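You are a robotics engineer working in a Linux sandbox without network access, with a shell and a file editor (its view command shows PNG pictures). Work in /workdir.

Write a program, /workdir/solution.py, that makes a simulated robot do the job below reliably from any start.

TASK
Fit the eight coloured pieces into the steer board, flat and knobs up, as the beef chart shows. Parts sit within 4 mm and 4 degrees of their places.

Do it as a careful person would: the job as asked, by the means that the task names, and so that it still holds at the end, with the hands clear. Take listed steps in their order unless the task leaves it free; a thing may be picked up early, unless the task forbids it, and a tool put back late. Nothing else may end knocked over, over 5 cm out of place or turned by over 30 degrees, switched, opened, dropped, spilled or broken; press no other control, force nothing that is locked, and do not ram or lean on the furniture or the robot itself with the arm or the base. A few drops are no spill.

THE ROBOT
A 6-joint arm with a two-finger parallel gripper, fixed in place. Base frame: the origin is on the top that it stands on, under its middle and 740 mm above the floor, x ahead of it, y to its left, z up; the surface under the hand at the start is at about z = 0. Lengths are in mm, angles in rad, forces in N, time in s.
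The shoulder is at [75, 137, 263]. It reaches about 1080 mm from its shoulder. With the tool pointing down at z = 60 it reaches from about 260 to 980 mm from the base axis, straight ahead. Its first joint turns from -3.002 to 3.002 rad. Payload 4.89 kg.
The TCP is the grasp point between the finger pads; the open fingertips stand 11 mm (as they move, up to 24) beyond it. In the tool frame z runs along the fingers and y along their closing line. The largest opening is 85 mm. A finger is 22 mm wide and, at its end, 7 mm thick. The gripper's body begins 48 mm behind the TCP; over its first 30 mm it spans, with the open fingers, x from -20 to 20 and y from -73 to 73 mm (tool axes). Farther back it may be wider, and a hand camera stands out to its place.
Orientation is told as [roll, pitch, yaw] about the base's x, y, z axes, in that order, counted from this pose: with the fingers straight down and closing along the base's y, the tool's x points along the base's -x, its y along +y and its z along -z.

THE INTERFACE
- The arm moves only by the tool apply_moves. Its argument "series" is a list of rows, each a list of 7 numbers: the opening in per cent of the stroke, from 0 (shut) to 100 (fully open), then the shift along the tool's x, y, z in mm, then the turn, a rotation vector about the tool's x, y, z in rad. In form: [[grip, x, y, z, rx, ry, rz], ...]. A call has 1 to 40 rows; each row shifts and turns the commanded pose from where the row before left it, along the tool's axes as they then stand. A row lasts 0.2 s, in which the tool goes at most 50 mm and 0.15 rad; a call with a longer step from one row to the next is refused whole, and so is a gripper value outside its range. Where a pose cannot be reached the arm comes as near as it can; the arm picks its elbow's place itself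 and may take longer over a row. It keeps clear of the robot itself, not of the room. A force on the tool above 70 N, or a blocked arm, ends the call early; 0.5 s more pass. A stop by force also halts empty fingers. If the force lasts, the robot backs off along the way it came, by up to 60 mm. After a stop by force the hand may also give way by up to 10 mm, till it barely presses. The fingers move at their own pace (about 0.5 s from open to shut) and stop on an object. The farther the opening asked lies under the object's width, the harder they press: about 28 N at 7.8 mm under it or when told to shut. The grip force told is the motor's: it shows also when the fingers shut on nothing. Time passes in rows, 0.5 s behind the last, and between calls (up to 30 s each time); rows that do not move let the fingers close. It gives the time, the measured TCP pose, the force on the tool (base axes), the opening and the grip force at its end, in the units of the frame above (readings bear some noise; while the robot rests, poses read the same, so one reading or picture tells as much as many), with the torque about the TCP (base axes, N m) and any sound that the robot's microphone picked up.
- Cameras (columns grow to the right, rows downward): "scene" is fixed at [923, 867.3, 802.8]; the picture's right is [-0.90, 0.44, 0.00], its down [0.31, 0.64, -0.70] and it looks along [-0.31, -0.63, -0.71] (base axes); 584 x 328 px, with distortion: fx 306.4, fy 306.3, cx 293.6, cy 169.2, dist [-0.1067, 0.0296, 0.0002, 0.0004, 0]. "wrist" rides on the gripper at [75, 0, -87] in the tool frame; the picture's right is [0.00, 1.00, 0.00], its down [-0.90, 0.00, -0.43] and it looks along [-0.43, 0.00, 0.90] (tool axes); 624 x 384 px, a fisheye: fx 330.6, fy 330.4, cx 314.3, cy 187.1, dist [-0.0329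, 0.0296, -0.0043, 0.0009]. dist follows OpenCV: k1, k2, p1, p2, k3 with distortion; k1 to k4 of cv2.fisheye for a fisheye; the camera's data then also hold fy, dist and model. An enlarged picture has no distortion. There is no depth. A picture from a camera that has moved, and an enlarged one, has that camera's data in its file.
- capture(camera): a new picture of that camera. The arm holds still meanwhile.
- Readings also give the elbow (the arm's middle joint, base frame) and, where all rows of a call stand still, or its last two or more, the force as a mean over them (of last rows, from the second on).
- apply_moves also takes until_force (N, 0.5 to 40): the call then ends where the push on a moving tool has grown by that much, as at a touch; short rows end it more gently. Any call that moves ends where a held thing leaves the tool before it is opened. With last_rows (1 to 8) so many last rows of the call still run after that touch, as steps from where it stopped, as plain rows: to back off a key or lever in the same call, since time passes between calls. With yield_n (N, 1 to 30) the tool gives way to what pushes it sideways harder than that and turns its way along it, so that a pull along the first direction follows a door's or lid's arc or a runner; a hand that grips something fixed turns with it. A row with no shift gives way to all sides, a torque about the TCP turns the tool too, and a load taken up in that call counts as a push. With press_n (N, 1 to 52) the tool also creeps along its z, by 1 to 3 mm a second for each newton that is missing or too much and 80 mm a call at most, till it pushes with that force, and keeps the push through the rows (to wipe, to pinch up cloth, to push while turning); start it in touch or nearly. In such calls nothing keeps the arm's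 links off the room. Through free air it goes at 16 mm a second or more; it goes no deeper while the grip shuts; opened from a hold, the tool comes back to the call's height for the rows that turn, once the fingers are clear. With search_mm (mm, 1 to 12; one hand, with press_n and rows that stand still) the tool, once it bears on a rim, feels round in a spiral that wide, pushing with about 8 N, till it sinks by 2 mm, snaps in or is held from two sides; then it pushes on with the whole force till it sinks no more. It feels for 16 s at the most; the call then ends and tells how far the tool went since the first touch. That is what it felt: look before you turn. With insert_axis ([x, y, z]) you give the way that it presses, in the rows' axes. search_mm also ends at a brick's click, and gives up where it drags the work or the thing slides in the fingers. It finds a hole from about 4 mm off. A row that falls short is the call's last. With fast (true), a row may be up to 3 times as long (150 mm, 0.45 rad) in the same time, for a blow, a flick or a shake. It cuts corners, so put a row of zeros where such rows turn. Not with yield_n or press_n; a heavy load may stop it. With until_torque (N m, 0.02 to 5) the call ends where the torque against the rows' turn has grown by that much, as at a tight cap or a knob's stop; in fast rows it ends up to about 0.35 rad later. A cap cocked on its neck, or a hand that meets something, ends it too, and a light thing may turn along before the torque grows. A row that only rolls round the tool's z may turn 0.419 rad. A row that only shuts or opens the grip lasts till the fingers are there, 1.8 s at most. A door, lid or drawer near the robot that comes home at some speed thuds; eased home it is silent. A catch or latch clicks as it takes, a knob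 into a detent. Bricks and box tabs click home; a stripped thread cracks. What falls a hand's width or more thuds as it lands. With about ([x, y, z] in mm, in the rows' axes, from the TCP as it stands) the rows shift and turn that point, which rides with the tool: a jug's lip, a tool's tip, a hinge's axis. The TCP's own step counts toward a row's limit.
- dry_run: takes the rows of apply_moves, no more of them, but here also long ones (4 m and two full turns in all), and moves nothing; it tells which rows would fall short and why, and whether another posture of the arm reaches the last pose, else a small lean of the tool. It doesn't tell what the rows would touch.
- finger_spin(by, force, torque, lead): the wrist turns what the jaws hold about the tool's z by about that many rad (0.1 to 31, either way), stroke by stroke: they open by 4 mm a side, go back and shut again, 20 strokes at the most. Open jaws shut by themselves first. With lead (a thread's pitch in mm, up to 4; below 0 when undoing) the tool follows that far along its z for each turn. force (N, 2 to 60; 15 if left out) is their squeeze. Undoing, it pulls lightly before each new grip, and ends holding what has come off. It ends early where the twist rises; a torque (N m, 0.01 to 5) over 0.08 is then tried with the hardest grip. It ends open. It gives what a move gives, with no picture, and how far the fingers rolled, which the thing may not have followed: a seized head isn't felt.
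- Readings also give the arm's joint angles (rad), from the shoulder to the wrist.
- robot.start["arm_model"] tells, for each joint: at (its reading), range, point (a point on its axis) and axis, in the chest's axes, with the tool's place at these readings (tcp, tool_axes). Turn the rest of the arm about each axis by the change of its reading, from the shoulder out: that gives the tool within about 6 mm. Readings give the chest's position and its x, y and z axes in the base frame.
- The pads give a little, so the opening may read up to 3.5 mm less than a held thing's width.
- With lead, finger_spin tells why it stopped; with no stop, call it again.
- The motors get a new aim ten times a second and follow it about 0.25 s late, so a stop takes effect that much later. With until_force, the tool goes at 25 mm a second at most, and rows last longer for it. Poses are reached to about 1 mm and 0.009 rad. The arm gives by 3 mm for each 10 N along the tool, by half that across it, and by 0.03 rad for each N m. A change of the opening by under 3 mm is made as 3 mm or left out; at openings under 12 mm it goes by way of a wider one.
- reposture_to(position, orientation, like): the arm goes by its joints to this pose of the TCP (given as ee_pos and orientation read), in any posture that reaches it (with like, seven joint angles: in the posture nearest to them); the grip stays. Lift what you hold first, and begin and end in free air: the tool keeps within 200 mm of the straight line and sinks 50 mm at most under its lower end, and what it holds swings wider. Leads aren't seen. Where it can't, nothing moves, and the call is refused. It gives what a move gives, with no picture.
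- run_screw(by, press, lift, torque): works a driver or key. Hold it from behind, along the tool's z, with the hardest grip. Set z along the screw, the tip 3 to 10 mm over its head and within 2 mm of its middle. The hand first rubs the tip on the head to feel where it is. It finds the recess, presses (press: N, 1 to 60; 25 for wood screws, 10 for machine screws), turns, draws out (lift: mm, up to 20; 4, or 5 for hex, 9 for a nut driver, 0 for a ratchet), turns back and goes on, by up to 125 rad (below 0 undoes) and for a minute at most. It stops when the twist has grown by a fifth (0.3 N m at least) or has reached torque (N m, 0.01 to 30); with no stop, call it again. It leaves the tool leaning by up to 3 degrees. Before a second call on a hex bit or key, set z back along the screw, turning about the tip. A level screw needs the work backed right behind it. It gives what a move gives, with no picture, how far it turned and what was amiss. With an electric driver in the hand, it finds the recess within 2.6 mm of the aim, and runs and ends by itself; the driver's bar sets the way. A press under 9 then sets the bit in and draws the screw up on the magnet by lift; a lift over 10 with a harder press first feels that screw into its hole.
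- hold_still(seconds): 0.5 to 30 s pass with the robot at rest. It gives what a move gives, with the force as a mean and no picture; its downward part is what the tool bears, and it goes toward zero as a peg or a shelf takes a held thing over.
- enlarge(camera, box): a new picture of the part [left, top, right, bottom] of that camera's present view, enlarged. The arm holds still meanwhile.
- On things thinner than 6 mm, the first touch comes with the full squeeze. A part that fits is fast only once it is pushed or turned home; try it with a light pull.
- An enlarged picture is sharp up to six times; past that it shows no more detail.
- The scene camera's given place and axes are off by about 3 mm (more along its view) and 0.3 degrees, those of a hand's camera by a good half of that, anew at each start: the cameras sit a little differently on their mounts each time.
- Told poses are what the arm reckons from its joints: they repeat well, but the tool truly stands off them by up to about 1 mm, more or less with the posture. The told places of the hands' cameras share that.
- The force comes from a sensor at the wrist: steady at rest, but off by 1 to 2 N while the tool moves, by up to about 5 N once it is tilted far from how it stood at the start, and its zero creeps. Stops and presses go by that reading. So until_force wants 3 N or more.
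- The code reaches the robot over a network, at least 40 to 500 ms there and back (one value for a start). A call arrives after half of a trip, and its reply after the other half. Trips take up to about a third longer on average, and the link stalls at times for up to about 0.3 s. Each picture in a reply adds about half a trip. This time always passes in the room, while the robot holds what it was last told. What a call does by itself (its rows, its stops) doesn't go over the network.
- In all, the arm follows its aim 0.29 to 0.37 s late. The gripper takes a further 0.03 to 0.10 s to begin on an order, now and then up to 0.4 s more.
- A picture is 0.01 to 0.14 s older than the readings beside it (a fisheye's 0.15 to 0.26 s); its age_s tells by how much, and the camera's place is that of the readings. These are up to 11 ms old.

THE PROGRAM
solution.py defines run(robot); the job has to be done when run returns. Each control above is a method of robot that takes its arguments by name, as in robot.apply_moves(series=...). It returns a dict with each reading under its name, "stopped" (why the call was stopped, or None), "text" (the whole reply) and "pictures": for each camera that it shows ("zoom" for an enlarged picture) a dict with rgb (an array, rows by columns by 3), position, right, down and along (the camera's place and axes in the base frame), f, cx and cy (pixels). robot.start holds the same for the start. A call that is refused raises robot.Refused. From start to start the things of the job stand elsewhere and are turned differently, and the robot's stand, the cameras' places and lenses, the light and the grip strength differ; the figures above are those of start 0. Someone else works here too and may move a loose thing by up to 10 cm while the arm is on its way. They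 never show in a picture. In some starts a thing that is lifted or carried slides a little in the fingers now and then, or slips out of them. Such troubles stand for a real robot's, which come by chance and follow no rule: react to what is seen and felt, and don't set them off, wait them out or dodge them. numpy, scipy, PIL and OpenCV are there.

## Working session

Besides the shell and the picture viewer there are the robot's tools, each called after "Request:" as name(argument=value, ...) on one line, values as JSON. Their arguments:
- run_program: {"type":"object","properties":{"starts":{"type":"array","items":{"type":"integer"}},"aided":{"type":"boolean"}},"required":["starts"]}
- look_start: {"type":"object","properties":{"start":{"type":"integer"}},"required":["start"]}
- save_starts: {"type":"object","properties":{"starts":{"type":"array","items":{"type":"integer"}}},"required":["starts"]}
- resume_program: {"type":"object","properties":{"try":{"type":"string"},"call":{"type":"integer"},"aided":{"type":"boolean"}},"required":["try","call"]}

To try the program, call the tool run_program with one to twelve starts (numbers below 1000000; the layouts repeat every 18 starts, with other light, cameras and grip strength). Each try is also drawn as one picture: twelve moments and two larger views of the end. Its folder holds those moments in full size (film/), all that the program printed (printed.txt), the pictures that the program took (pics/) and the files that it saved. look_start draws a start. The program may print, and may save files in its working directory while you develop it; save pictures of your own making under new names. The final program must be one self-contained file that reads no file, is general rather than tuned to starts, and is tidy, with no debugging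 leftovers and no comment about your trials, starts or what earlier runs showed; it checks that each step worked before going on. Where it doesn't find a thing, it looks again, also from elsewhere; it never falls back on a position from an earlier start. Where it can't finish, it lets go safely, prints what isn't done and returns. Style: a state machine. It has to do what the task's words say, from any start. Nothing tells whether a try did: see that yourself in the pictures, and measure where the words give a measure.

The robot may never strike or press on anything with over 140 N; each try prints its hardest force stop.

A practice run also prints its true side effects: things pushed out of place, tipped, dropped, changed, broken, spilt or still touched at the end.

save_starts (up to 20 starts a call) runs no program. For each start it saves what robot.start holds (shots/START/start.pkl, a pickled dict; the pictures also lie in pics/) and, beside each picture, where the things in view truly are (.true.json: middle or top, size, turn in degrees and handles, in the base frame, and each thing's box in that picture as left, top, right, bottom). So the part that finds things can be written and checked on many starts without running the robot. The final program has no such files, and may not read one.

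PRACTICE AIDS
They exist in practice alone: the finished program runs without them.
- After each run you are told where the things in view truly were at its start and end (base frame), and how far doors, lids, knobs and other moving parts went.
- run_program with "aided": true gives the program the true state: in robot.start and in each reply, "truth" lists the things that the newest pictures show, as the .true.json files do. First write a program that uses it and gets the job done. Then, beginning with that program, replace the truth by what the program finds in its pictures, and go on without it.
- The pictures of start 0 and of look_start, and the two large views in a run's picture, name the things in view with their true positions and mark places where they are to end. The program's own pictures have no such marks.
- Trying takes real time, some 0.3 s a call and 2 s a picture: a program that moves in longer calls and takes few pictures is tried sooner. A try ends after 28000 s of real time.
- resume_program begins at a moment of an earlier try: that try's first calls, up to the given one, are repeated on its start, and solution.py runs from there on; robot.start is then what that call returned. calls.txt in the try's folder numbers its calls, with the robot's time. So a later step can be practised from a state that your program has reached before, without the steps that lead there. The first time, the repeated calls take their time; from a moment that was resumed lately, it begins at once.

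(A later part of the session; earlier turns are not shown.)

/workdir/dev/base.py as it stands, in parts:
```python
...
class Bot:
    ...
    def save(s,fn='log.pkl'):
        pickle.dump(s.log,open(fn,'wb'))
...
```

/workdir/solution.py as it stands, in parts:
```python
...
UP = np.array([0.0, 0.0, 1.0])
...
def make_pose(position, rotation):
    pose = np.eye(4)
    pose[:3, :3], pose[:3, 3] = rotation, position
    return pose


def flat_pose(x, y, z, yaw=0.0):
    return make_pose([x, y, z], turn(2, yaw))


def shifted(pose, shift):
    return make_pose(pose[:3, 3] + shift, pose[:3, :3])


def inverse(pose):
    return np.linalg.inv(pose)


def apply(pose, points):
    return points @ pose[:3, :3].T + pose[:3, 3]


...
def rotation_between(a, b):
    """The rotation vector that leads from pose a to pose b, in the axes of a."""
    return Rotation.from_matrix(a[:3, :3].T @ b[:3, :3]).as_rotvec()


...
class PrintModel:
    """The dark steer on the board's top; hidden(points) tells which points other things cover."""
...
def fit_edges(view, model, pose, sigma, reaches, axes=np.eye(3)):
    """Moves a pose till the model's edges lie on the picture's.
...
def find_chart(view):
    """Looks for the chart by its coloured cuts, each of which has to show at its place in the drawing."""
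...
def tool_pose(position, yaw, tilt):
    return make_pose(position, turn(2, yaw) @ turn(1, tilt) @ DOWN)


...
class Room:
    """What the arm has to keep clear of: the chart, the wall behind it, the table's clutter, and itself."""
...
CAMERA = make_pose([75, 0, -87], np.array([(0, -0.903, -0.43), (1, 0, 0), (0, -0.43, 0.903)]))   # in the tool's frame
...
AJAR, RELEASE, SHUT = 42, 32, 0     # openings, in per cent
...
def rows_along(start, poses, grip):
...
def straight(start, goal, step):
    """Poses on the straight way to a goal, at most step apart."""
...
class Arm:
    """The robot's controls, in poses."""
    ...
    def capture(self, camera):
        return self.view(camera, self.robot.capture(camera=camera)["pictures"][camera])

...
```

View /workdir/runs/011_start17/film.png

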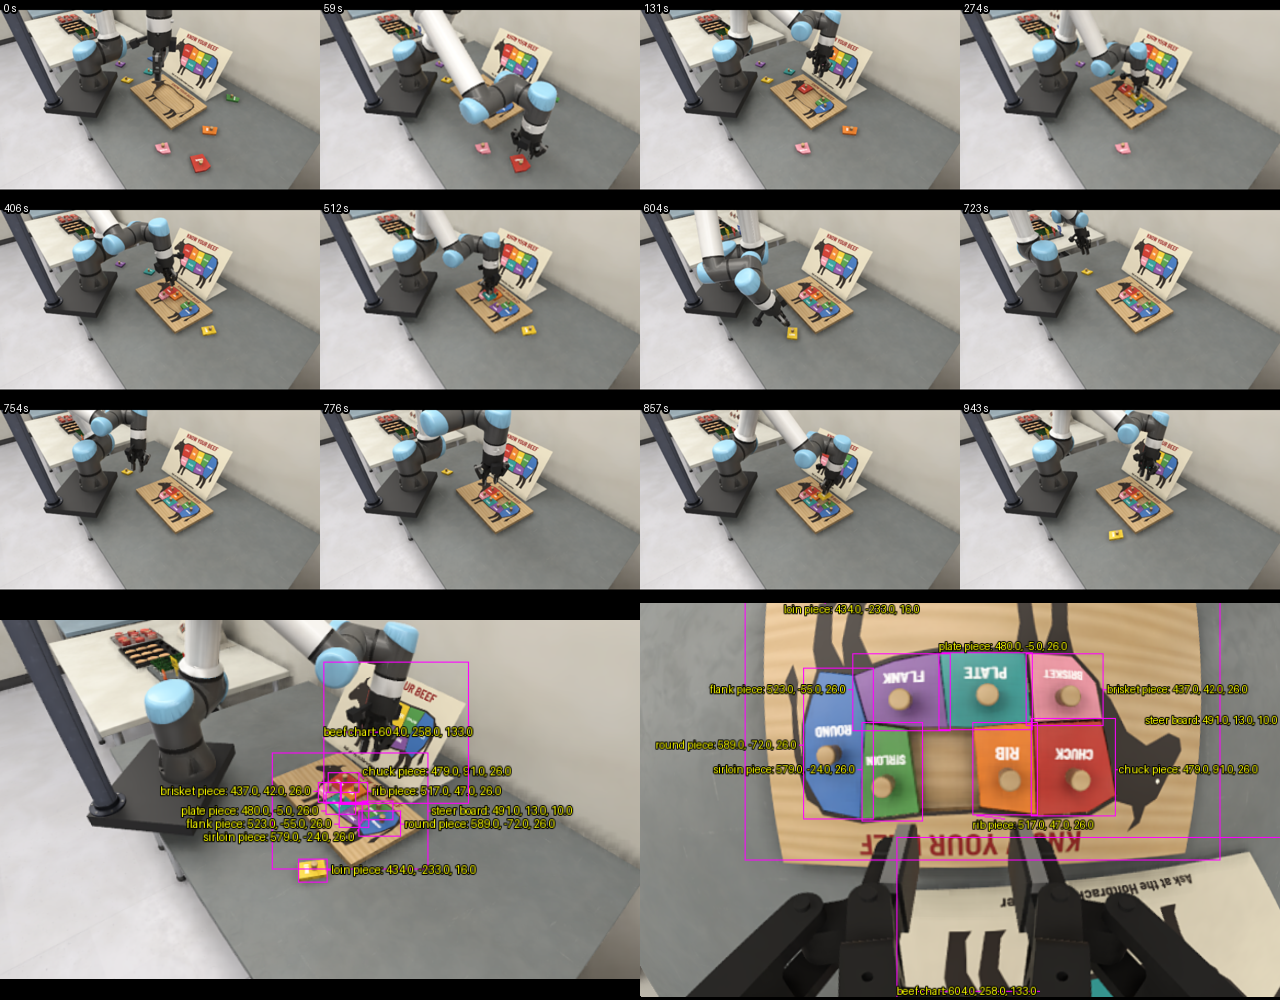

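```bash
cd /workdir && grep -v "^   seated\|^\[.*\(inspect\|find\|check\|grasp\|insert\)\|sight\|align \[" runs/011_start17/printed.txt | cut -c1-150 | sed -n '62,135p'; cat runs/011_start17/pics/$(ls runs/011_start17/pics | sed -n 20p | cut -d. -f1).json | head -50 | tr -d '\n '; ls runs/011_start17/pics/*.png | xargs -n1 basename | tr '\n' ' ' | cut -c1-1500
```

```text
   carry cost 0.007337890955045597 True
[265] align loin
Setback with the loin: it couldn't be lined up
[282] recover loin
   board 0.88 793 [4.702e+02 2.250e+01 3.000e-01] -47.47
[307] approach loin
   grip [35.  0.] 0.0 0.3 False [ 646.2 -178.5    0. ] [-75.8   0. ]
   grip [35.  0.] 0.0 -1.2 True [ 641.5 -176.4    0. ] [-75.6   0. ]
   width 15.6 [-0.2, 0.3, 0.9] [-0.2  0.1 -0.1]
[322] carry loin
   carry cost 0.002077939557301126 True
[326] align loin
Setback with the loin: it couldn't be lined up
[343] recover loin
   board 0.88 800 [4.862e+02 1.280e+01 3.000e-01] -48.95
[368] approach brisket
   grip [10.  0.] 0.0 0.5 False [ 477.3 -299.5    0. ] [17.5  0. ]
   grip [5. 0.] 0.0 -1.0 True [ 472.1 -298.4    0. ] [17.5  0. ]
   width 15.6 [0.1, 0.6, 1.1] [-0.1 -0.   0. ]
[382] carry brisket
   carry cost 0.05245128095152232 True
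[387] align brisket
   down 12.1 None [0.1, 0.6, 0.3]
   floor True 9.8 [-0.3, 0.4, 0.8] rest [-0.4 -0.6]
   board 0.87 692 [4.897e+02 1.430e+01 2.000e-01] -48.96
[405] approach flank
   grip [0. 0.] 0.0 0.5 False [ 86.5 365.1   0. ] [159.2   0. ]
   grip [0. 0.] 0.0 -1.0 True [ 83.3 366.5   0. ] [159.2   0. ]
   width 15.6 [-0.1, 0.6, 0.8] [ 1.  -0.4  0.1]
[428] carry flank
   carry cost 0.046528640070534456 True
[435] align flank
   down 11.7 None [0.3, 0.5, 0.6]
   floor True 9.9 [-0.2, 0.9, 0.7] rest [ 0.4 -0.4]
   board 0.95 775 [4.864e+02 1.270e+01 1.000e-01] -48.96
[456] approach plate
   grip [0. 0.] 0.0 0.6 False [315.2 289.7   0. ] [155.8   0. ]
   grip [0. 0.] 0.0 -0.9 True [312.7 290.3   0. ] [155.9   0. ]
   width 15.6 [0.2, 0.5, 0.7] [ 0.2 -0.2  0. ]
[473] carry plate
   carry cost 0.05317168504378694 True
Setback with the plate: a move ended early (stopped in row 7: the held thing left the tool; the commanded pose is now the measured one)
[475] recover plate
   board 0.95 763 [4.864e+02 1.250e+01 1.000e-01] -48.94
[486] approach plate
   grip [5. 0.] 0.0 0.6 False [321.5 241.8   0. ] [153.1   0. ]
   grip [0. 0.] 0.0 -0.9 True [319.1 242.6   0. ] [153.3   0. ]
   width 15.6 [0.0, 0.7, 0.6] [ 0.4 -0.2  0.7]
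[502] carry plate
   carry cost 0.05252893344731161 True
[512] align plate
   down 11.6 None [-0.2, 0.5, 0.5]
   floor True 9.9 [0.1, 0.4, 0.2] rest [ 0.6 -0.4]
   board 0.96 687 [4.896e+02 1.420e+01 1.000e-01] -48.95
[540] approach loin
   grip [45.  0.] 0.0 0.3 False [ 690.2 -179.2    0. ] [-77.4   0. ]
   grip [40.  0.] 0.0 -1.2 True [ 685.5 -177.     0. ] [-77.2   0. ]
   width 15.6 [0.0, 0.7, 1.0] [-0.1  0.1 -0.8]
[556] carry loin
   carry cost 0.008438760797609501 True
[559] align loin
Setback with the loin: a move ended early (out of reach)
[569] recover loin
Setback with the loin: a move ended early (out of reach)
[571] recover loin
   chart 0.02389937106918239 19 [ 2.85661096  4.79165831 -0.2298562 ]
[604] seek_board loin
   board 0.97 687 [490.8  10.2  -1.1] -49.15
   chart 0.9962264150943396 792 [-1.57370613 -4.40450516 -2.12261145]
[616] approach chuck
   grip [40.  0.] 0.0 0.0 False [489.4  65.7  30.8] [-49.1   0.1]
   grip [45.  0.] 0.0 0.0 False [482.6  92.1  10. ] [-49.2   0. ]
   grip [45.  0.] 0.0 -1.5 True [484.8  92.4  10. ] [-49.   0.]
   width 15.6 [-0.3, 0.3, 0.6] [-0.6 -0.3 -0.3]
{"position":[290.8,398.3,195.4],"right":[-0.8901,0.4557,-0.0013],"down":[0.4114,0.805,0.4275],"along":[0.1958,0.3799,-0.904],"f":400.5,"cx":312.5,"cy":301.4,"age_s":0.199}000_scene.png 000_wrist.png 002_scene.png 003_scene.png 006_zoom.png 007_scene.png 010_zoom.png 011_scene.png 012_zoom.png 016_zoom.png 027_wrist.png 030_wrist.png 043_zoom.png 044_scene.png 045_zoom.png 049_zoom.png 060_wrist.png 063_wrist.png 075_zoom.png 077_scene.png 078_zoom.png 081_zoom.png 093_wrist.png 096_wrist.png 108_zoom.png 109_scene.png 110_zoom.png 113_zoom.png 124_wrist.png 128_wrist.png 139_zoom.png 140_scene.png 141_zoom.png 144_zoom.png 155_wrist.png 158_wrist.png 160_wrist.png 162_wrist.png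 165_wrist.png 167_wrist.png 170_wrist.png 172_wrist.png 174_wrist.png 177_wrist.png 179_wrist.png 181_wrist.png 183_wrist.png 187_scene.png 202_zoom.png 203_scene.png 204_zoom.png 207_zoom.png 217_wrist.png 220_wrist.png 222_wrist.png 225_wrist.png 227_wrist.png 229_wrist.png 231_wrist.png 234_scene.png 248_zoom.png 249_scene.png 250_zoom.png 253_zoom.png 263_wrist.png 266_wrist.png 268_wrist.png 270_wrist.png 272_wrist.png 274_wrist.png 276_wrist.png 280_scene.png 294_zoom.png 295_scene.png 296_zoom.png 299_zoom.png 308_wrist.png 312_wrist.png 322_zoom.png 323_scene.png 324_zoom.png 328_zoom.png 338_wrist.png 341_wrist.png 343_wrist.png 354_zoom.png 355_scene.png 356_zoom.png 359_zoom.png 377_zoom.png 378_scene.png 379_zoom.png 382_zoom.png 392_wrist.png 396_wrist.png 398_wrist.png 400_wrist.png 402_wrist.png 404_wrist.png 406_wrist.png 417_zoom.png 418_scene.png 419_zoom.png 422_zoom.png 431_wrist.png 434_wrist.png 436_wrist.png 438_wrist.png 443_scene.png 446_zoom.pn
```

```bash
cd /workdir && python - <<'E'
from PIL import Image
n=['158','162','220','225','398','030']
ims=[Image.open(f'runs/011_start17/pics/{k}_wrist.png').crop((162,20,462,260)).resize((660,528),Image.BICUBIC) for k in n]
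im=Image.new('RGB',(1980,1056))
for i,a in enumerate(ims): im.paste(a,(660*(i%3),528*(i//3)))
im.save('/tmp/a.png')
E
grep -n "align loin" -A14 runs/011_start17/printed.txt | sed -n '/\[559\]/,+16p' | cut -c1-200
```

```text
317:[559] align loin
318-   sight board 0.98 411 [0.08 0.13 0.07] [ 4.865e+02  1.410e+01 -1.000e-01] firm 0.96 121 [-0.4 -1.  -0.1] free 0.98 [ 0.   0.  -0.4] [-1.5  0.4 -0.4] False
319-   align [1.32 1.59] 56.3 0.37 error 2.3 room 0.92
320-   sight board 0.97 399 [0.08 0.13 0.06] [4.869e+02 1.430e+01 2.000e-01] firm 0.84 108 [-0.1 -2.   0.1] free 0.77 [-5.1 -0.4  5.7] [-2.1 -8.4 -0.6] True
321-   align [-5.18 -2.35] 31.6 -0.59 error 6.08 room 0.92
322-   sight board 0.97 368 [0.08 0.13 0.07] [4.868e+02 1.410e+01 1.000e-01] firm 0.45 62 [-2.3  0.7 -0. ] free 0.61 [-0.2 -3.1  4.1] [1.  1.  0.1] True
323-   align [-4.01 -2.61] 32.1 0.1 error 4.85 room 0.92
324-   sight board 0.96 364 [0.08 0.13 0.06] [4.866e+02 1.390e+01 1.000e-01] firm 0.43 61 [-1.6 -1.3 -0. ] free 0.56 [-0.2 -0.1  2.4] [ 0.9 -0.4  0. ] True
325-   align [-3.97 -2.27] 31.9 -0.02 error 4.58 room 0.92
326-Setback with the loin: a move ended early (out of reach)
327-[569] recover loin
328-Setback with the loin: a move ended early (out of reach)
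329-[571] recover loin
330-   chart 0.02389937106918239 19 [ 2.85661096  4.79165831 -0.2298562 ]
331-[604] check loin
--
384:[678] align loin
```

View /tmp/a.png

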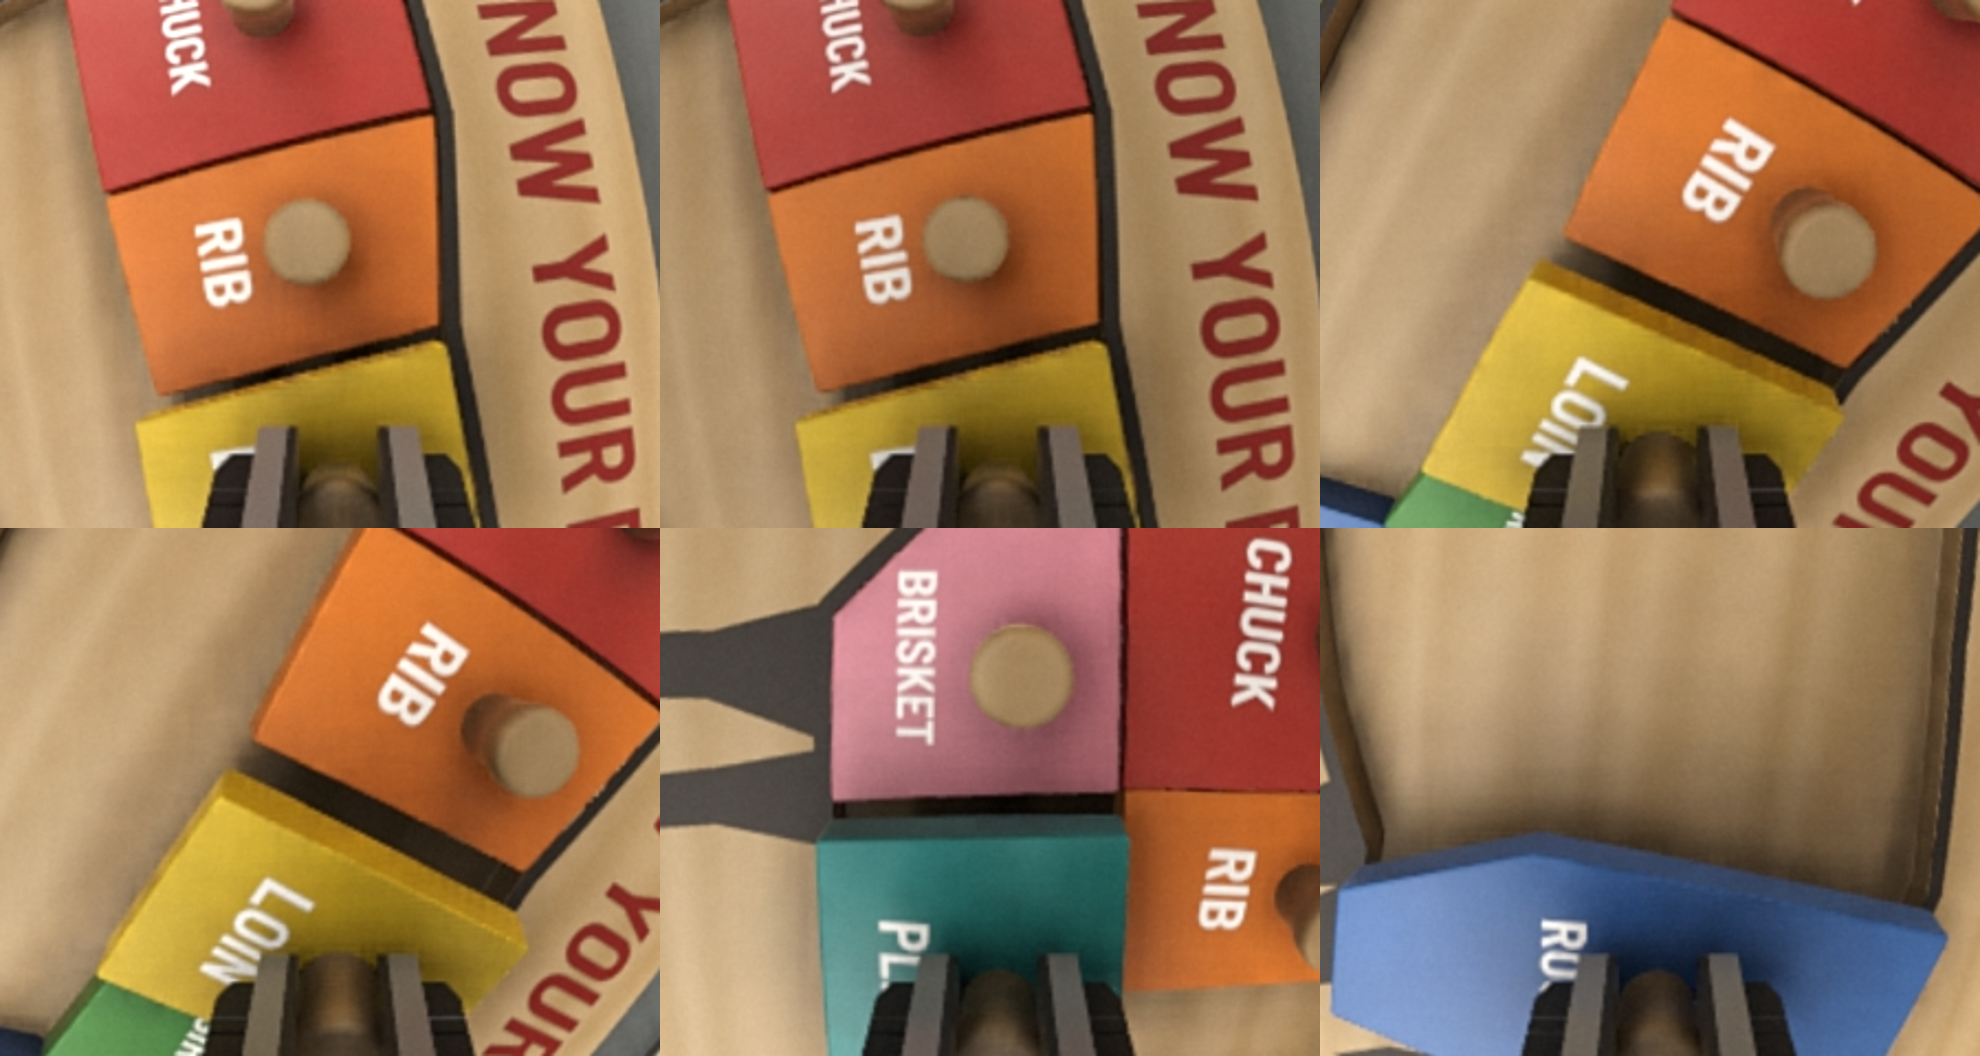

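```bash
cd /workdir && grep -v "^\[.*\(inspect\|find\|check\|grasp\|insert\|approach\|carry\)\|grip\|width\|carry" runs/011_start0/printed.txt | cut -c1-175 | awk '/align [a-z]/{n=$3} !/seated/||$2==n' | sed -n '1,75p'
```

```text
[0] survey None
   chart 0.9974842767295597 793 [ 4.5339957  -0.06985077 -1.30231643]
[6] seek_board None
   board 0.84 887 [585.6 188.9  -0.6] 139.55
[36] align round
   sight board 0.92 571 [0.09 0.05 0.13] [586.7 188.6  -0.6] firm 0.76 133 [ 2.   0.3 -0.1] free 0.74 [0.  0.  0.1] [-0.3 -1.   0.2] False
   align [ 3.87 -0.64] 53.9 0.01 error 3.92 room 1.1
   sight board 0.84 467 [0.09 0.05 0.11] [ 5.865e+02  1.886e+02 -5.000e-01] firm 0.62 108 [ 0.1  0.4 -0.2] free 0.62 [-0.2  0.1 -0.5] [-0.3 -0.1  0.4] False
   align [ 0.56 -0.07] 25.7 -0.14 error 0.7 room 1.1
   sight board 0.84 467 [0.09 0.05 0.11] [586.5 188.8  -0.7] firm 0.67 118 [-0.1 -0.1 -0.1] free 0.67 [-0.2 -0.1 -0.3] [-0.4 -0.2  0.3] False
   align [ 0.3  -0.37] 25.9 -0.26 error 0.72 room 1.1
   sight board 0.83 468 [0.09 0.05 0.11] [586.5 188.9  -0.6] firm 0.62 108 [ 0.2 -0.1  0. ] free 0.61 [-0.   0.1  0. ] [-0.3 -0.1  0.2] False
   align [-0.39  0.34] 26.1 0.43 error 0.93 room 1.1
   sight board 0.82 461 [0.09 0.05 0.11] [ 5.865e+02  1.889e+02 -4.000e-01] firm 0.63 111 [ 0.1  0.1 -0. ] free 0.63 [-0.1  0.  -0.1] [-0.2  0.   0.1] False
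   align [-0.18  0.31] 25.8 -0.01 error 0.37 room 1.1
   down 11.8 None [-0.1, -0.5, -0.7]
   floor True 9.5 [1.0, 0.2, -0.1] rest [0.4 0. ]
   board 0.91 851 [585.6 189.1  -0.7] 139.55
   seated round 1.0 262 1.0 -0.8 [ 0.45 -0.68] -0.14
[88] align chuck
   sight board 0.85 496 [0.09 0.07 0.12] [585.9 189.2  -0.6] firm 1.0 136 [ 1.  -0.3 -0.1] free 1.0 [0.  0.1 0.1] [ 0.6 -0.3  0. ] False
   align [-1.5   2.59] 55.2 -0.23 error 3.16 room 2.69
   sight board 0.83 423 [0.09 0.07 0.11] [ 5.861e+02  1.890e+02 -4.000e-01] firm 1.0 136 [-0.3 -0.1  0.1] free 1.0 [ 0.1 -0.   0.2] [-0.1 -0.5  0. ] False
   align [0.36 0.27] 26.0 0.18 error 0.58 room 2.69
   down 12.1 None [0.6, 0.2, -0.9]
   floor True 10.2 [0.9, -0.7, -0.3] rest [-0.4  0.2]
   board 0.94 834 [585.6 189.   -0.7] 139.53
   seated chuck 1.0 228 1.0 0.8 [-0.29  0.06] 0.08
[131] align sirloin
   sight board 0.91 561 [0.07 0.06 0.09] [585.4 188.7  -0.8] firm 0.62 55 [ 1.4  0.7 -0.1] free 0.64 [ 0.2 -0.2 -0.6] [-0.5 -0.1 -0.1] False
   align [3.25 3.03] 55.4 -0.8 error 5.0 room 3.05
   sight board 0.9 462 [0.07 0.07 0.09] [585.5 188.8  -0.7] firm 0.52 47 [-0.3  2.2 -0. ] free 0.52 [-0.1 -0.1  0.1] [-0.9 -0.1 -0.4] False
   align [0.39 1.83] 26.2 -0.21 error 2.02 room 3.05
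   sight board 0.88 457 [0.07 0.07 0.09] [585.5 188.5  -0.8] firm 0.52 47 [ 0.2 -0.3  0. ] free 0.56 [-0.1 -1.3 -0.2] [-0.8  0.7 -0.4] False
   align [ 0.03 -0.4 ] 25.9 0.25 error 0.57 room 3.05
   down 11.9 None [0.1, 0.1, 0.2]
   floor True 10.0 [0.3, 0.4, 0.6] rest [0.8 0.4]
   board 0.89 747 [585.6 189.3  -0.8] 139.54
   seated sirloin 1.0 196 1.0 -0.7 [ 0.54 -1.69] -0.06
[214] align rib
   sight board 0.78 334 [0.12 0.07 0.11] [587.1 188.2  -0.7] firm 1.0 110 [-0.3  0.4  0. ] free 1.0 [ 0.1 -0.  -0. ] [-0.2 -0.4  0.1] False
   align [-0.75  2.67] 56.0 -0.28 error 2.95 room 3.0
   sight board 0.87 332 [0.11 0.07 0.12] [ 5.869e+02  1.881e+02 -5.000e-01] firm 1.0 111 [ 0.2 -0.   0. ] free 1.0 [ 0.1 -0.1 -0.2] [-0.7 -1.2  0.3] False
   align [0.06 0.54] 25.8 0.27 error 0.71 room 3.0
   down 12.3 None [0.1, 0.7, -0.9]
   floor True 9.7 [0.5, 0.1, 0.2] rest [-0.8  0.4]
   board 0.88 800 [586.6 187.3  -0.8] 139.55
   seated rib 1.0 165 1.0 1.0 [-0.63  0.04] -0.09
Setback with the loin: the fingers missed the knob
[253] recover loin
   board 0.85 724 [585.6 189.2  -0.7] 139.55
   seated rib 1.0 193 1.0 -0.2 [-0.73  0.39] -0.03
[290] align loin
   sight board 0.86 429 [0.06 0.08 0.34] [586.5 188.9  -1.1] firm 0.98 126 [1.8 0.7 0.1] free 0.98 [0.1 0.1 0.4] [0.3 0.  0. ] False
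   align [2.27 3.46] 55.9 -0.17 error 4.25 room 1.62
   sight board 0.84 402 [0.06 0.07 0.33] [586.6 189.   -1.1] firm 1.0 128 [-0.   0.3  0.1] free 1.0 [0.1 0.1 0.3] [ 0.4 -0.3 -0. ] False
   align [0.86 0.59] 26.3 -0.02 error 1.06 room 1.62
   sight board 0.84 401 [0.06 0.07 0.33] [586.6 188.9  -0.9] firm 1.0 128 [-0.  -0.2  0.1] free 1.0 [0.1 0.1 0.1] [ 0.5 -0.7 -0. ] False
   align [0.05 0.19] 25.8 0.13 error 0.28 room 1.62
   down 12.1 None [1.2, -0.3, 0.2]
   floor True 10.3 [0.6, -0.5, 0.3] rest [ 0. -2.]
   board 0.84 717 [585.4 189.3  -0.7] 139.55
   seated loin 1.0 190 1.0 -0.1 [ 0.19 -2.75] 0.14
[343] align brisket
   sight board 0.97 709 [0.05 0.04 0.07] [ 5.864e+02  1.870e+02 -4.000e-01] firm 1.0 106 [0.1 0.5 0. ] free 1.0 [-0.1 -0.  -0. ] [-0.3  0.7  0.1] False
   align [-2.76 -1.14] 55.6 -0.2 error 3.11 room 1.28
   sight board 0.91 542 [0.04 0.04 0.06] [ 5.863e+02  1.868e+02 -4.000e-01] firm 1.0 105 [ 0.1  0.1 -0. ] free 1.0 [-0.2  0.  -0.1] [-0.3  1.5  0.2] False
   align [0.39 0.37] 25.6 -0.49 error 0.83 room 1.28
   sight board 0.92 536 [0.04 0.04 0.06] [ 5.861e+02  1.868e+02 -2.000e-01] firm 1.0 106 [-0.2 -0.1  0.1] free 1.0 [-0.3  0.1  0.7] [1.4 2.8 0.4] False
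   align [-0.69 -0.6 ] 26.3 0.36 error 1.13 room 1.28
   sight board 0.91 530 [0.04 0.04 0.06] [ 5.862e+02  1.870e+02 -5.000e-01] firm 0.96 102 [ 0.1 -0.2  0. ] free 0.92 [-0.3  0.2  0.4] [1.7 2.  0.5] False
   align [-0.14  0.25] 25.9 0.05 error 0.32 room 1.28
   down 12.3 None [0.6, -0.3, 0.3]
   floor True 10.3 [0.3, -0.2, 0.1] rest [-0.4  0. ]
   board 0.87 753 [586.6 187.1  -0.9] 139.56
```

```bash
cd /workdir && ls runs/011_start0/pics/*_wrist.png | xargs -n1 basename | tr '\n' ' '; grep -B6 -A2 "missed the knob" runs/011_start0/printed.txt; python - <<'E'
from PIL import Image
import glob
f=sorted(glob.glob('runs/011_start0/pics/*_wrist.png'))
n=[f[i] for i in (1,3,8,10,12,15)]
ims=[Image.open(k).crop((132,40,492,330)).resize((660,532),Image.BICUBIC) for k in n]
im=Image.new('RGB',(1980,1064))
for i,a in enumerate(ims): im.paste(a,(660*(i%3),532*(i//3)))
im.save('/tmp/a.png')
E
```

```text
000_wrist.png 029_wrist.png 032_wrist.png 035_wrist.png 037_wrist.png 040_wrist.png 070_wrist.png 073_wrist.png 103_wrist.png 106_wrist.png 109_wrist.png 134_wrist.png 137_wrist.png 148_wrist.png 151_wrist.png 168_wrist.png 172_wrist.png 219_wrist.png 222_wrist.png 225_wrist.png 253_wrist.png 256_wrist.png 259_wrist.png 261_wrist.png 287_wrist.png 290_wrist.png 292_wrist.png 295_wrist.png 298_wrist.png 301_wrist.png 303_wrist.png 305_wrist.png 308_wrist.png 310_wrist.png 312_wrist.png 315_wrist.png 317_wrist.png 346_wrist.png 349_wrist.png 352_wrist.png 354_wrist.png 356_wrist.png 359_wrist.png 361_wrist.png 364_wrist.png 366_wrist.png 368_wrist.png 370_wrist.png 373_wrist.png 376_wrist.png 378_wrist.png 380_wrist.png 404_wrist.png 408_wrist.png 410_wrist.png [236] find loin
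[236] approach loin
   grip [120.   0.] 0.0 0.5 False [811.6 264.2   0. ] [-102.1    0. ]
   grip [115.   0.] 0.0 -1.0 True [809.9 263.    0. ] [-102.1    0. ]
[245] grasp loin
   width 0.0 [0.7, -0.3, -0.2] [ 0.1 -0.4 -0.2]
Setback with the loin: the fingers missed the knob
[253] recover loin
[262] check loin
```

View /tmp/a.png

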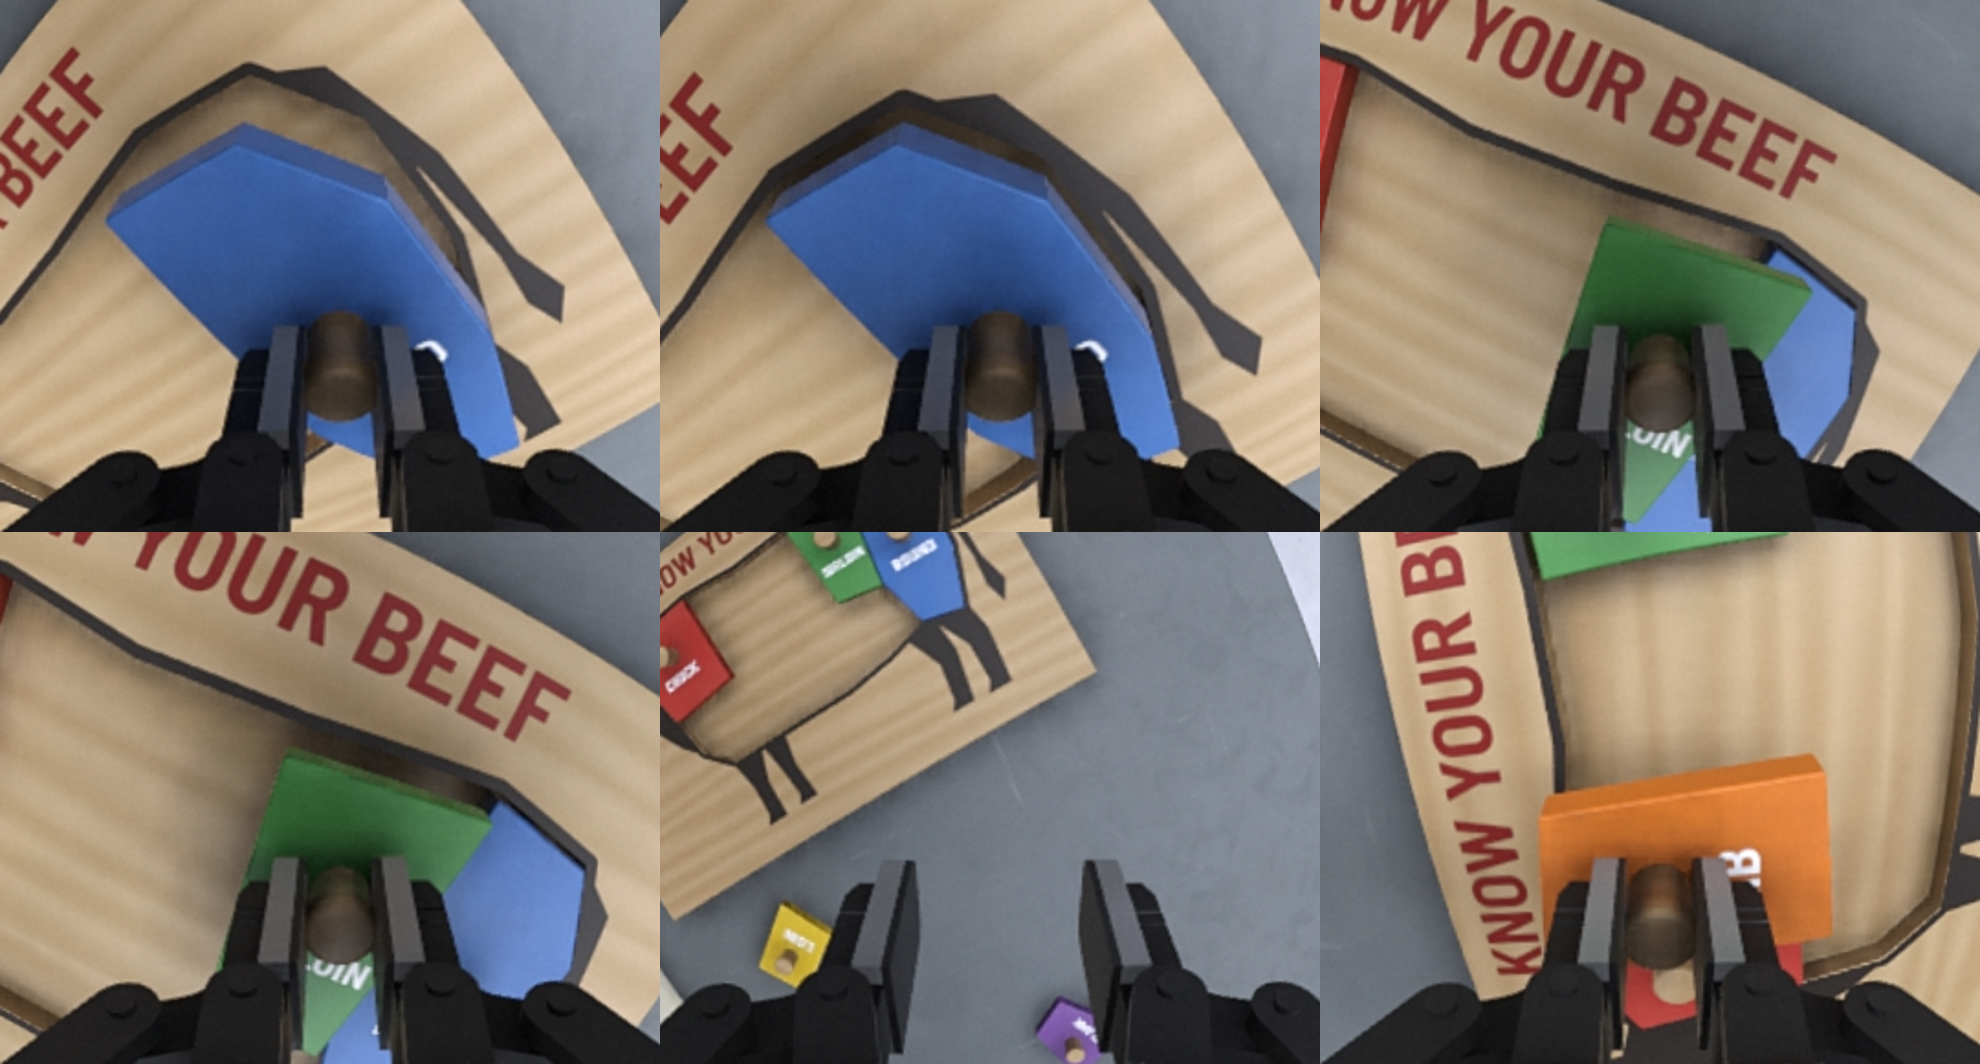

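```bash
cd /workdir && cat > dev/e6.py <<'E'
def run(robot):
    np.set_printoptions(precision=2,suppress=True,linewidth=200)
    room=Room(); arm=Arm(robot,room)
    T={t['name'].split()[0]:t for t in robot.start['truth']}
    B=flat_pose(*T['steer']['centre'][:2],0,np.radians(T['steer']['yaw']))
    room.chart=find_chart(arm.capture('scene'))
    cmd=[arm.pose]
    def send(poses,**o):
        rows=rows_along(cmd[0],poses,SHUT); arm.reading=robot.apply_moves(series=rows,**o); cmd[0]=poses[-1]
    base=tool_pose(apply(B,np.array([-70,0,80.])),0.1,0.1)
    send(straight(arm.pose,shifted(base,100*UP),40)); send(straight(cmd[0],base,20)+[base]*2)
    rng=np.random.default_rng(0)
    def obs(tag):
        v=arm.capture('wrist'); f=fit_edges(v,PrintModel(),B,[3,3,2,.005,.005,.02],[4,2,1.5,1])
        cam=make_pose(v.origin,v.axes.T); act=B@inverse(f.pose)@cam@inverse(CAMERA)
        e=lambda p:np.r_[p[:3,3]-cmd[0][:3,3],np.degrees(rotation_between(cmd[0],p))]
        print(tag,'told',e(arm.pose),'seen',e(act))
    obs('first')
    for kind in ('wiggle','big','two','desc','descf'):
        for k in range(7):
            g=shifted(base,[*rng.uniform(-.6,.6,2),0])@flat_pose(0,0,0,rng.uniform(-.007,.007))
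            if kind=='wiggle': send([shifted(g,4*UP)@flat_pose(0,0,0,.035),g,g,g,g])
            if kind=='big': send([shifted(g,8*UP)@flat_pose(0,0,0,.1),g,g,g,g])
            if kind=='two': d=shifted(g,4*UP)@flat_pose(0,0,0,.035); send([d,d,d]); send([g,g,g])
            if kind in('desc','descf'):
                u=shifted(base,14*UP); send([u,u]); send(straight(shifted(g,14*UP),g,2),**({'until_force':4} if kind=='descf' else {}))
            obs(kind)
E
cat dev/p[1-4].py dev/e6.py > solution.py
```

```text
(no output)
```

Request:
run_program(starts=[17], aided=true)

```text
start 17: the program ran to its end; ended at 105 s after 95 calls; force stops 0; side effects: none; picture: runs/012_start17/film.png
truly, at the start (base frame, mm): steer board middle [456.0, 34.0, 10.0], turned -46.0 degrees; chuck piece middle [636.0, -357.0, 16.0], turned -165.0 degrees; rib piece middle [686.0, -178.0, 16.0], turned -96.0 degrees; loin piece middle [188.0, 182.0, 16.0], turned 65.0 degrees; sirloin piece middle [836.0, 77.0, 16.0], turned 75.0 degrees; round piece middle [329.0, 463.0, 16.0], turned 57.0 degrees; flank piece middle [83.0, 376.0, 16.0], turned 159.0 degrees; plate piece middle [314.0, 297.0, 16.0], turned 156.0 degrees; brisket piece middle [473.0, -305.0, 16.0], turned 17.0 degrees
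truly, at the end (base frame, mm): steer board middle [456.0, 34.0, 10.0], turned -46.0 degrees; chuck piece middle [636.0, -357.0, 16.0], turned -165.0 degrees; rib piece middle [686.0, -178.0, 16.0], turned -96.0 degrees; loin piece middle [188.0, 182.0, 16.0], turned 65.0 degrees; sirloin piece middle [836.0, 77.0, 16.0], turned 75.0 degrees; round piece middle [329.0, 463.0, 16.0], turned 57.0 degrees; flank piece middle [83.0, 376.0, 16.0], turned 159.0 degrees; plate piece middle [314.0, 297.0, 16.0], turned 156.0 degrees; brisket piece middle [473.0, -305.0, 16.0], turned 17.0 degrees; beef chart middle [604.0, 258.0, 133.0], turned -47.0 degrees
0.11 -0.  ] seen [ 0.21 -0.67  0.33  0.08 -0.38 -0.23]
big told [ 0.69  0.19 -0.4   0.09 -0.34 -0.17] seen [ 0.84 -0.16  0.3   0.04 -0.51 -0.38]
big told [ 0.45 -0.18 -0.8  -0.02  0.06  0.11] seen [ 0.66 -0.49 -0.09 -0.01 -0.11 -0.09]
big told [-0.2  -0.02  0.1   0.02  0.    0.12] seen [ 0.1  -0.17  0.78 -0.   -0.24 -0.17]
big told [ 0.26 -0.08 -0.3  -0.11 -0.11  0.1 ] seen [ 0.55 -0.23  0.34 -0.05 -0.36 -0.15]
big told [-0.16 -0.72 -0.4  -0.15 -0.34 -0.01] seen [ 0.08 -0.85  0.27 -0.17 -0.49 -0.24]
big told [ 0.3  -0.24 -0.4  -0.07  0.06 -0.26] seen [ 0.55 -0.39  0.28 -0.08 -0.1  -0.5 ]
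two told [ 0.11  0.04 -0.3  -0.13  0.11  0.2 ] seen [ 0.53 -0.24  0.22 -0.13 -0.09 -0.06]
two told [-0.04  0.17 -0.4  -0.01  0.06  0.02] seen [ 0.35 -0.16  0.05  0.04 -0.13 -0.2 ]
two told [ 0.23  0.15 -0.3  -0.01  0.17 -0.12] seen [ 0.41 -0.12  0.14  0.01 -0.06 -0.32]
two told [ 0.44  0.09 -0.9   0.03  0.06  0.01] seen [ 0.61 -0.22 -0.37  0.06 -0.12 -0.22]
two told [ 0.22 -0.33 -0.3   0.02  0.06 -0.13] seen [ 0.68 -0.35  0.24  0.04 -0.12 -0.38]
two told [ 0.47 -0.23 -1.1   0.03  0.06  0.02] seen [ 0.62 -0.27 -0.52  0.05 -0.14 -0.23]
two told [-0.36 -0.29 -0.2   0.04  0.06 -0.07] seen [ 0.06 -0.39  0.34  0.04 -0.17 -0.25]
desc told [ 0.73 -0.31 -0.6  -0.01  0.06 -0.02] seen [ 1.16 -0.4  -0.14 -0.01 -0.14 -0.22]
desc told [ 0.69 -0.38 -0.3   0.04  0.06 -0.29] seen [ 0.97 -0.61  0.3   0.04 -0.11 -0.47]
desc told [ 1.1  -0.01  0.1  -0.01  0.06 -0.23] seen [ 1.35 -0.29  0.57 -0.01 -0.13 -0.42]
desc told [ 1.2  -0.3   0.   -0.01  0.06  0.11] seen [ 1.5  -0.59  0.58 -0.02 -0.11 -0.08]
desc told [ 1.32  0.    0.5  -0.01  0.06 -0.28] seen [ 1.53 -0.17  1.05 -0.02 -0.12 -0.47]
desc told [ 1.69 -0.51  0.7  -0.01  0.06 -0.09] seen [ 2.06 -0.73  1.28 -0.01 -0.12 -0.28]
desc told [ 1.93 -0.69  1.3  -0.01  0.06 -0.12] seen [ 2.34 -0.78  1.65 -0.01 -0.12 -0.31]
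descf told [ 1.83  0.26  1.3  -0.01  0.06 -0.06] seen [ 2.21  0.09  1.79 -0.02 -0.12 -0.25]
descf told [ 1.91  0.11  1.3  -0.01  0.06 -0.07] seen [ 2.3  -0.13  1.82 -0.01 -0.13 -0.26]
descf told [2.31 0.18 1.9  0.03 0.06 0.05] seen [ 2.54 -0.04  2.36  0.04 -0.12 -0.19]
descf told [ 2.59  0.07  2.3  -0.01  0.11 -0.25] seen [ 2.69  0.02  2.88 -0.01 -0.15 -0.44]
descf told [ 2.95  0.38  2.3  -0.01  0.11 -0.2 ] seen [ 3.27  0.13  2.87 -0.02 -0.15 -0.39]
descf told [ 2.84  0.17  3.    0.04  0.06 -0.18] seen [ 3.07 -0.01  3.5   0.04 -0.15 -0.36]
descf told [ 3.56  0.04  3.1   0.04  0.06 -0.21] seen [ 3.75 -0.28  3.75  0.04 -0.14 -0.39]
```

```bash
cd /workdir && head -12 runs/012_start17/printed.txt; ls runs/012_start17; python - <<'E'
import pickle
log=pickle.load(open('/workdir/runs/008_start17/log.pkl','rb'))
print(type(log),len(log))
l=log[0] if isinstance(log,tuple) else log
print(l[3][1]['reading']['text'][:900] if 'reading' in l[3][1] else l[3][1].keys())
E
```

```text
first told [ 0.43 -0.35  0.2   0.17 -0.11  0.  ] seen [ 0.68 -0.46  0.6   0.17 -0.33 -0.19]
wiggle told [ 0.06 -0.08  0.7   0.26 -0.17  0.08] seen [ 0.38 -0.13  1.12  0.21 -0.3  -0.14]
wiggle told [ 0.71 -0.73  0.    0.18 -0.11  0.13] seen [ 0.95 -0.9   0.44  0.16 -0.38 -0.14]
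wiggle told [-0.   -0.73  0.1   0.23 -0.23 -0.09] seen [ 0.33 -0.79  0.51  0.23 -0.42 -0.39]
wiggle told [ 0.2  -0.63  0.1   0.03 -0.11  0.06] seen [ 0.48 -0.73  0.58  0.08 -0.37 -0.21]
wiggle told [ 0.3  -0.49  0.   -0.03 -0.11  0.1 ] seen [ 0.55 -0.72  0.53  0.03 -0.39 -0.08]
wiggle told [ 0.12 -0.49  0.1   0.02 -0.11 -0.2 ] seen [ 0.56 -0.7   0.82  0.07 -0.32 -0.45]
wiggle told [ 0.17  0.04 -0.2   0.18 -0.11 -0.31] seen [ 0.58 -0.21  0.54  0.13 -0.38 -0.51]
big told [-0.12 -0.46 -0.4   0.1  -0.11 -0.  ] seen [ 0.21 -0.67  0.33  0.08 -0.38 -0.23]
big told [ 0.69  0.19 -0.4   0.09 -0.34 -0.17] seen [ 0.84 -0.16  0.3   0.04 -0.51 -0.38]
big told [ 0.45 -0.18 -0.8  -0.02  0.06  0.11] seen [ 0.66 -0.49 -0.09 -0.01 -0.11 -0.09]
big told [-0.2  -0.02  0.1   0.02  0.    0.12] seen [ 0.1  -0.17  0.78 -0.   -0.24 -0.17]
calls.txt
film
film.png
pics
printed.txt
solution.py
<class 'list'> 37
time: 13.4
ee_pos: [467.0, 44.2, 63.2]
orientation: [0.003, -0.003, 0.278]
wrist_force: [-0.3, 0.3, 0.4]
mean force: [-0.14, 0.32, 0.27]
torque: [-0.05, -0.02, 0.01]
width: 15.6
grip_force: 30.4
joint angles: [-0.229, 0.321, 0.0, 2.423, 2.745, 1.566, -0.506]
elbow: [191.9, -23.1, 666.2]
chest position: [-0.0, 0.0, 262.9]
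chest axes: [[1.0, 0.0, 0.0], [0.0, 1.0, 0.0], [0.0, 0.0, 1.0]]
```

```bash
cd /workdir && grep -A16 "missed the knob" runs/011_start0/printed.txt | grep "grip\|find"; grep -A3 "find rib" runs/011_start0/printed.txt; python - <<'E'
from PIL import Image
import glob
f=sorted(glob.glob('runs/011_start0/pics/1[2-6]*.png'));print([x[-14:] for x in f])
E
```

```text
[265] find loin
   grip [220.  10.] 0.0 1.0 False [861.8 191.4   0. ] [-96.   0.]
   grip [220.  10.] 0.0 -0.6 True [857.8 188.2   0. ] [-95.9   0. ]
[154] find rib
[194] approach rib
   grip [185.   0.] 0.0 0.4 False [ 402.5 -112.4    0. ] [158.9   0. ]
   grip [175.   0.] 0.0 -1.1 True [ 402.4 -111.2    0. ] [158.8   0. ]
['s/121_zoom.png', '/122_scene.png', 's/123_zoom.png', 's/124_zoom.png', 's/127_zoom.png', 's/130_zoom.png', '/134_wrist.png', '/137_wrist.png', 's/141_zoom.png', 's/144_zoom.png', '/148_wrist.png', '/151_wrist.png', 's/154_zoom.png', 's/158_zoom.png', '/168_wrist.png']
```

```bash
cd /workdir && python - <<'E'
from PIL import Image
n=['122_scene','123_zoom','124_zoom','127_zoom','130_zoom','141_zoom']
im=Image.new('RGB',(1752,912))
for i,k in enumerate(n):
    a=Image.open(f'runs/011_start0/pics/{k}.png'); a.thumbnail((584,584)); im.paste(a,(584*(i%3),328*(i//3)))
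im.save('/tmp/a.png')
E
```

```text
(no output)
```

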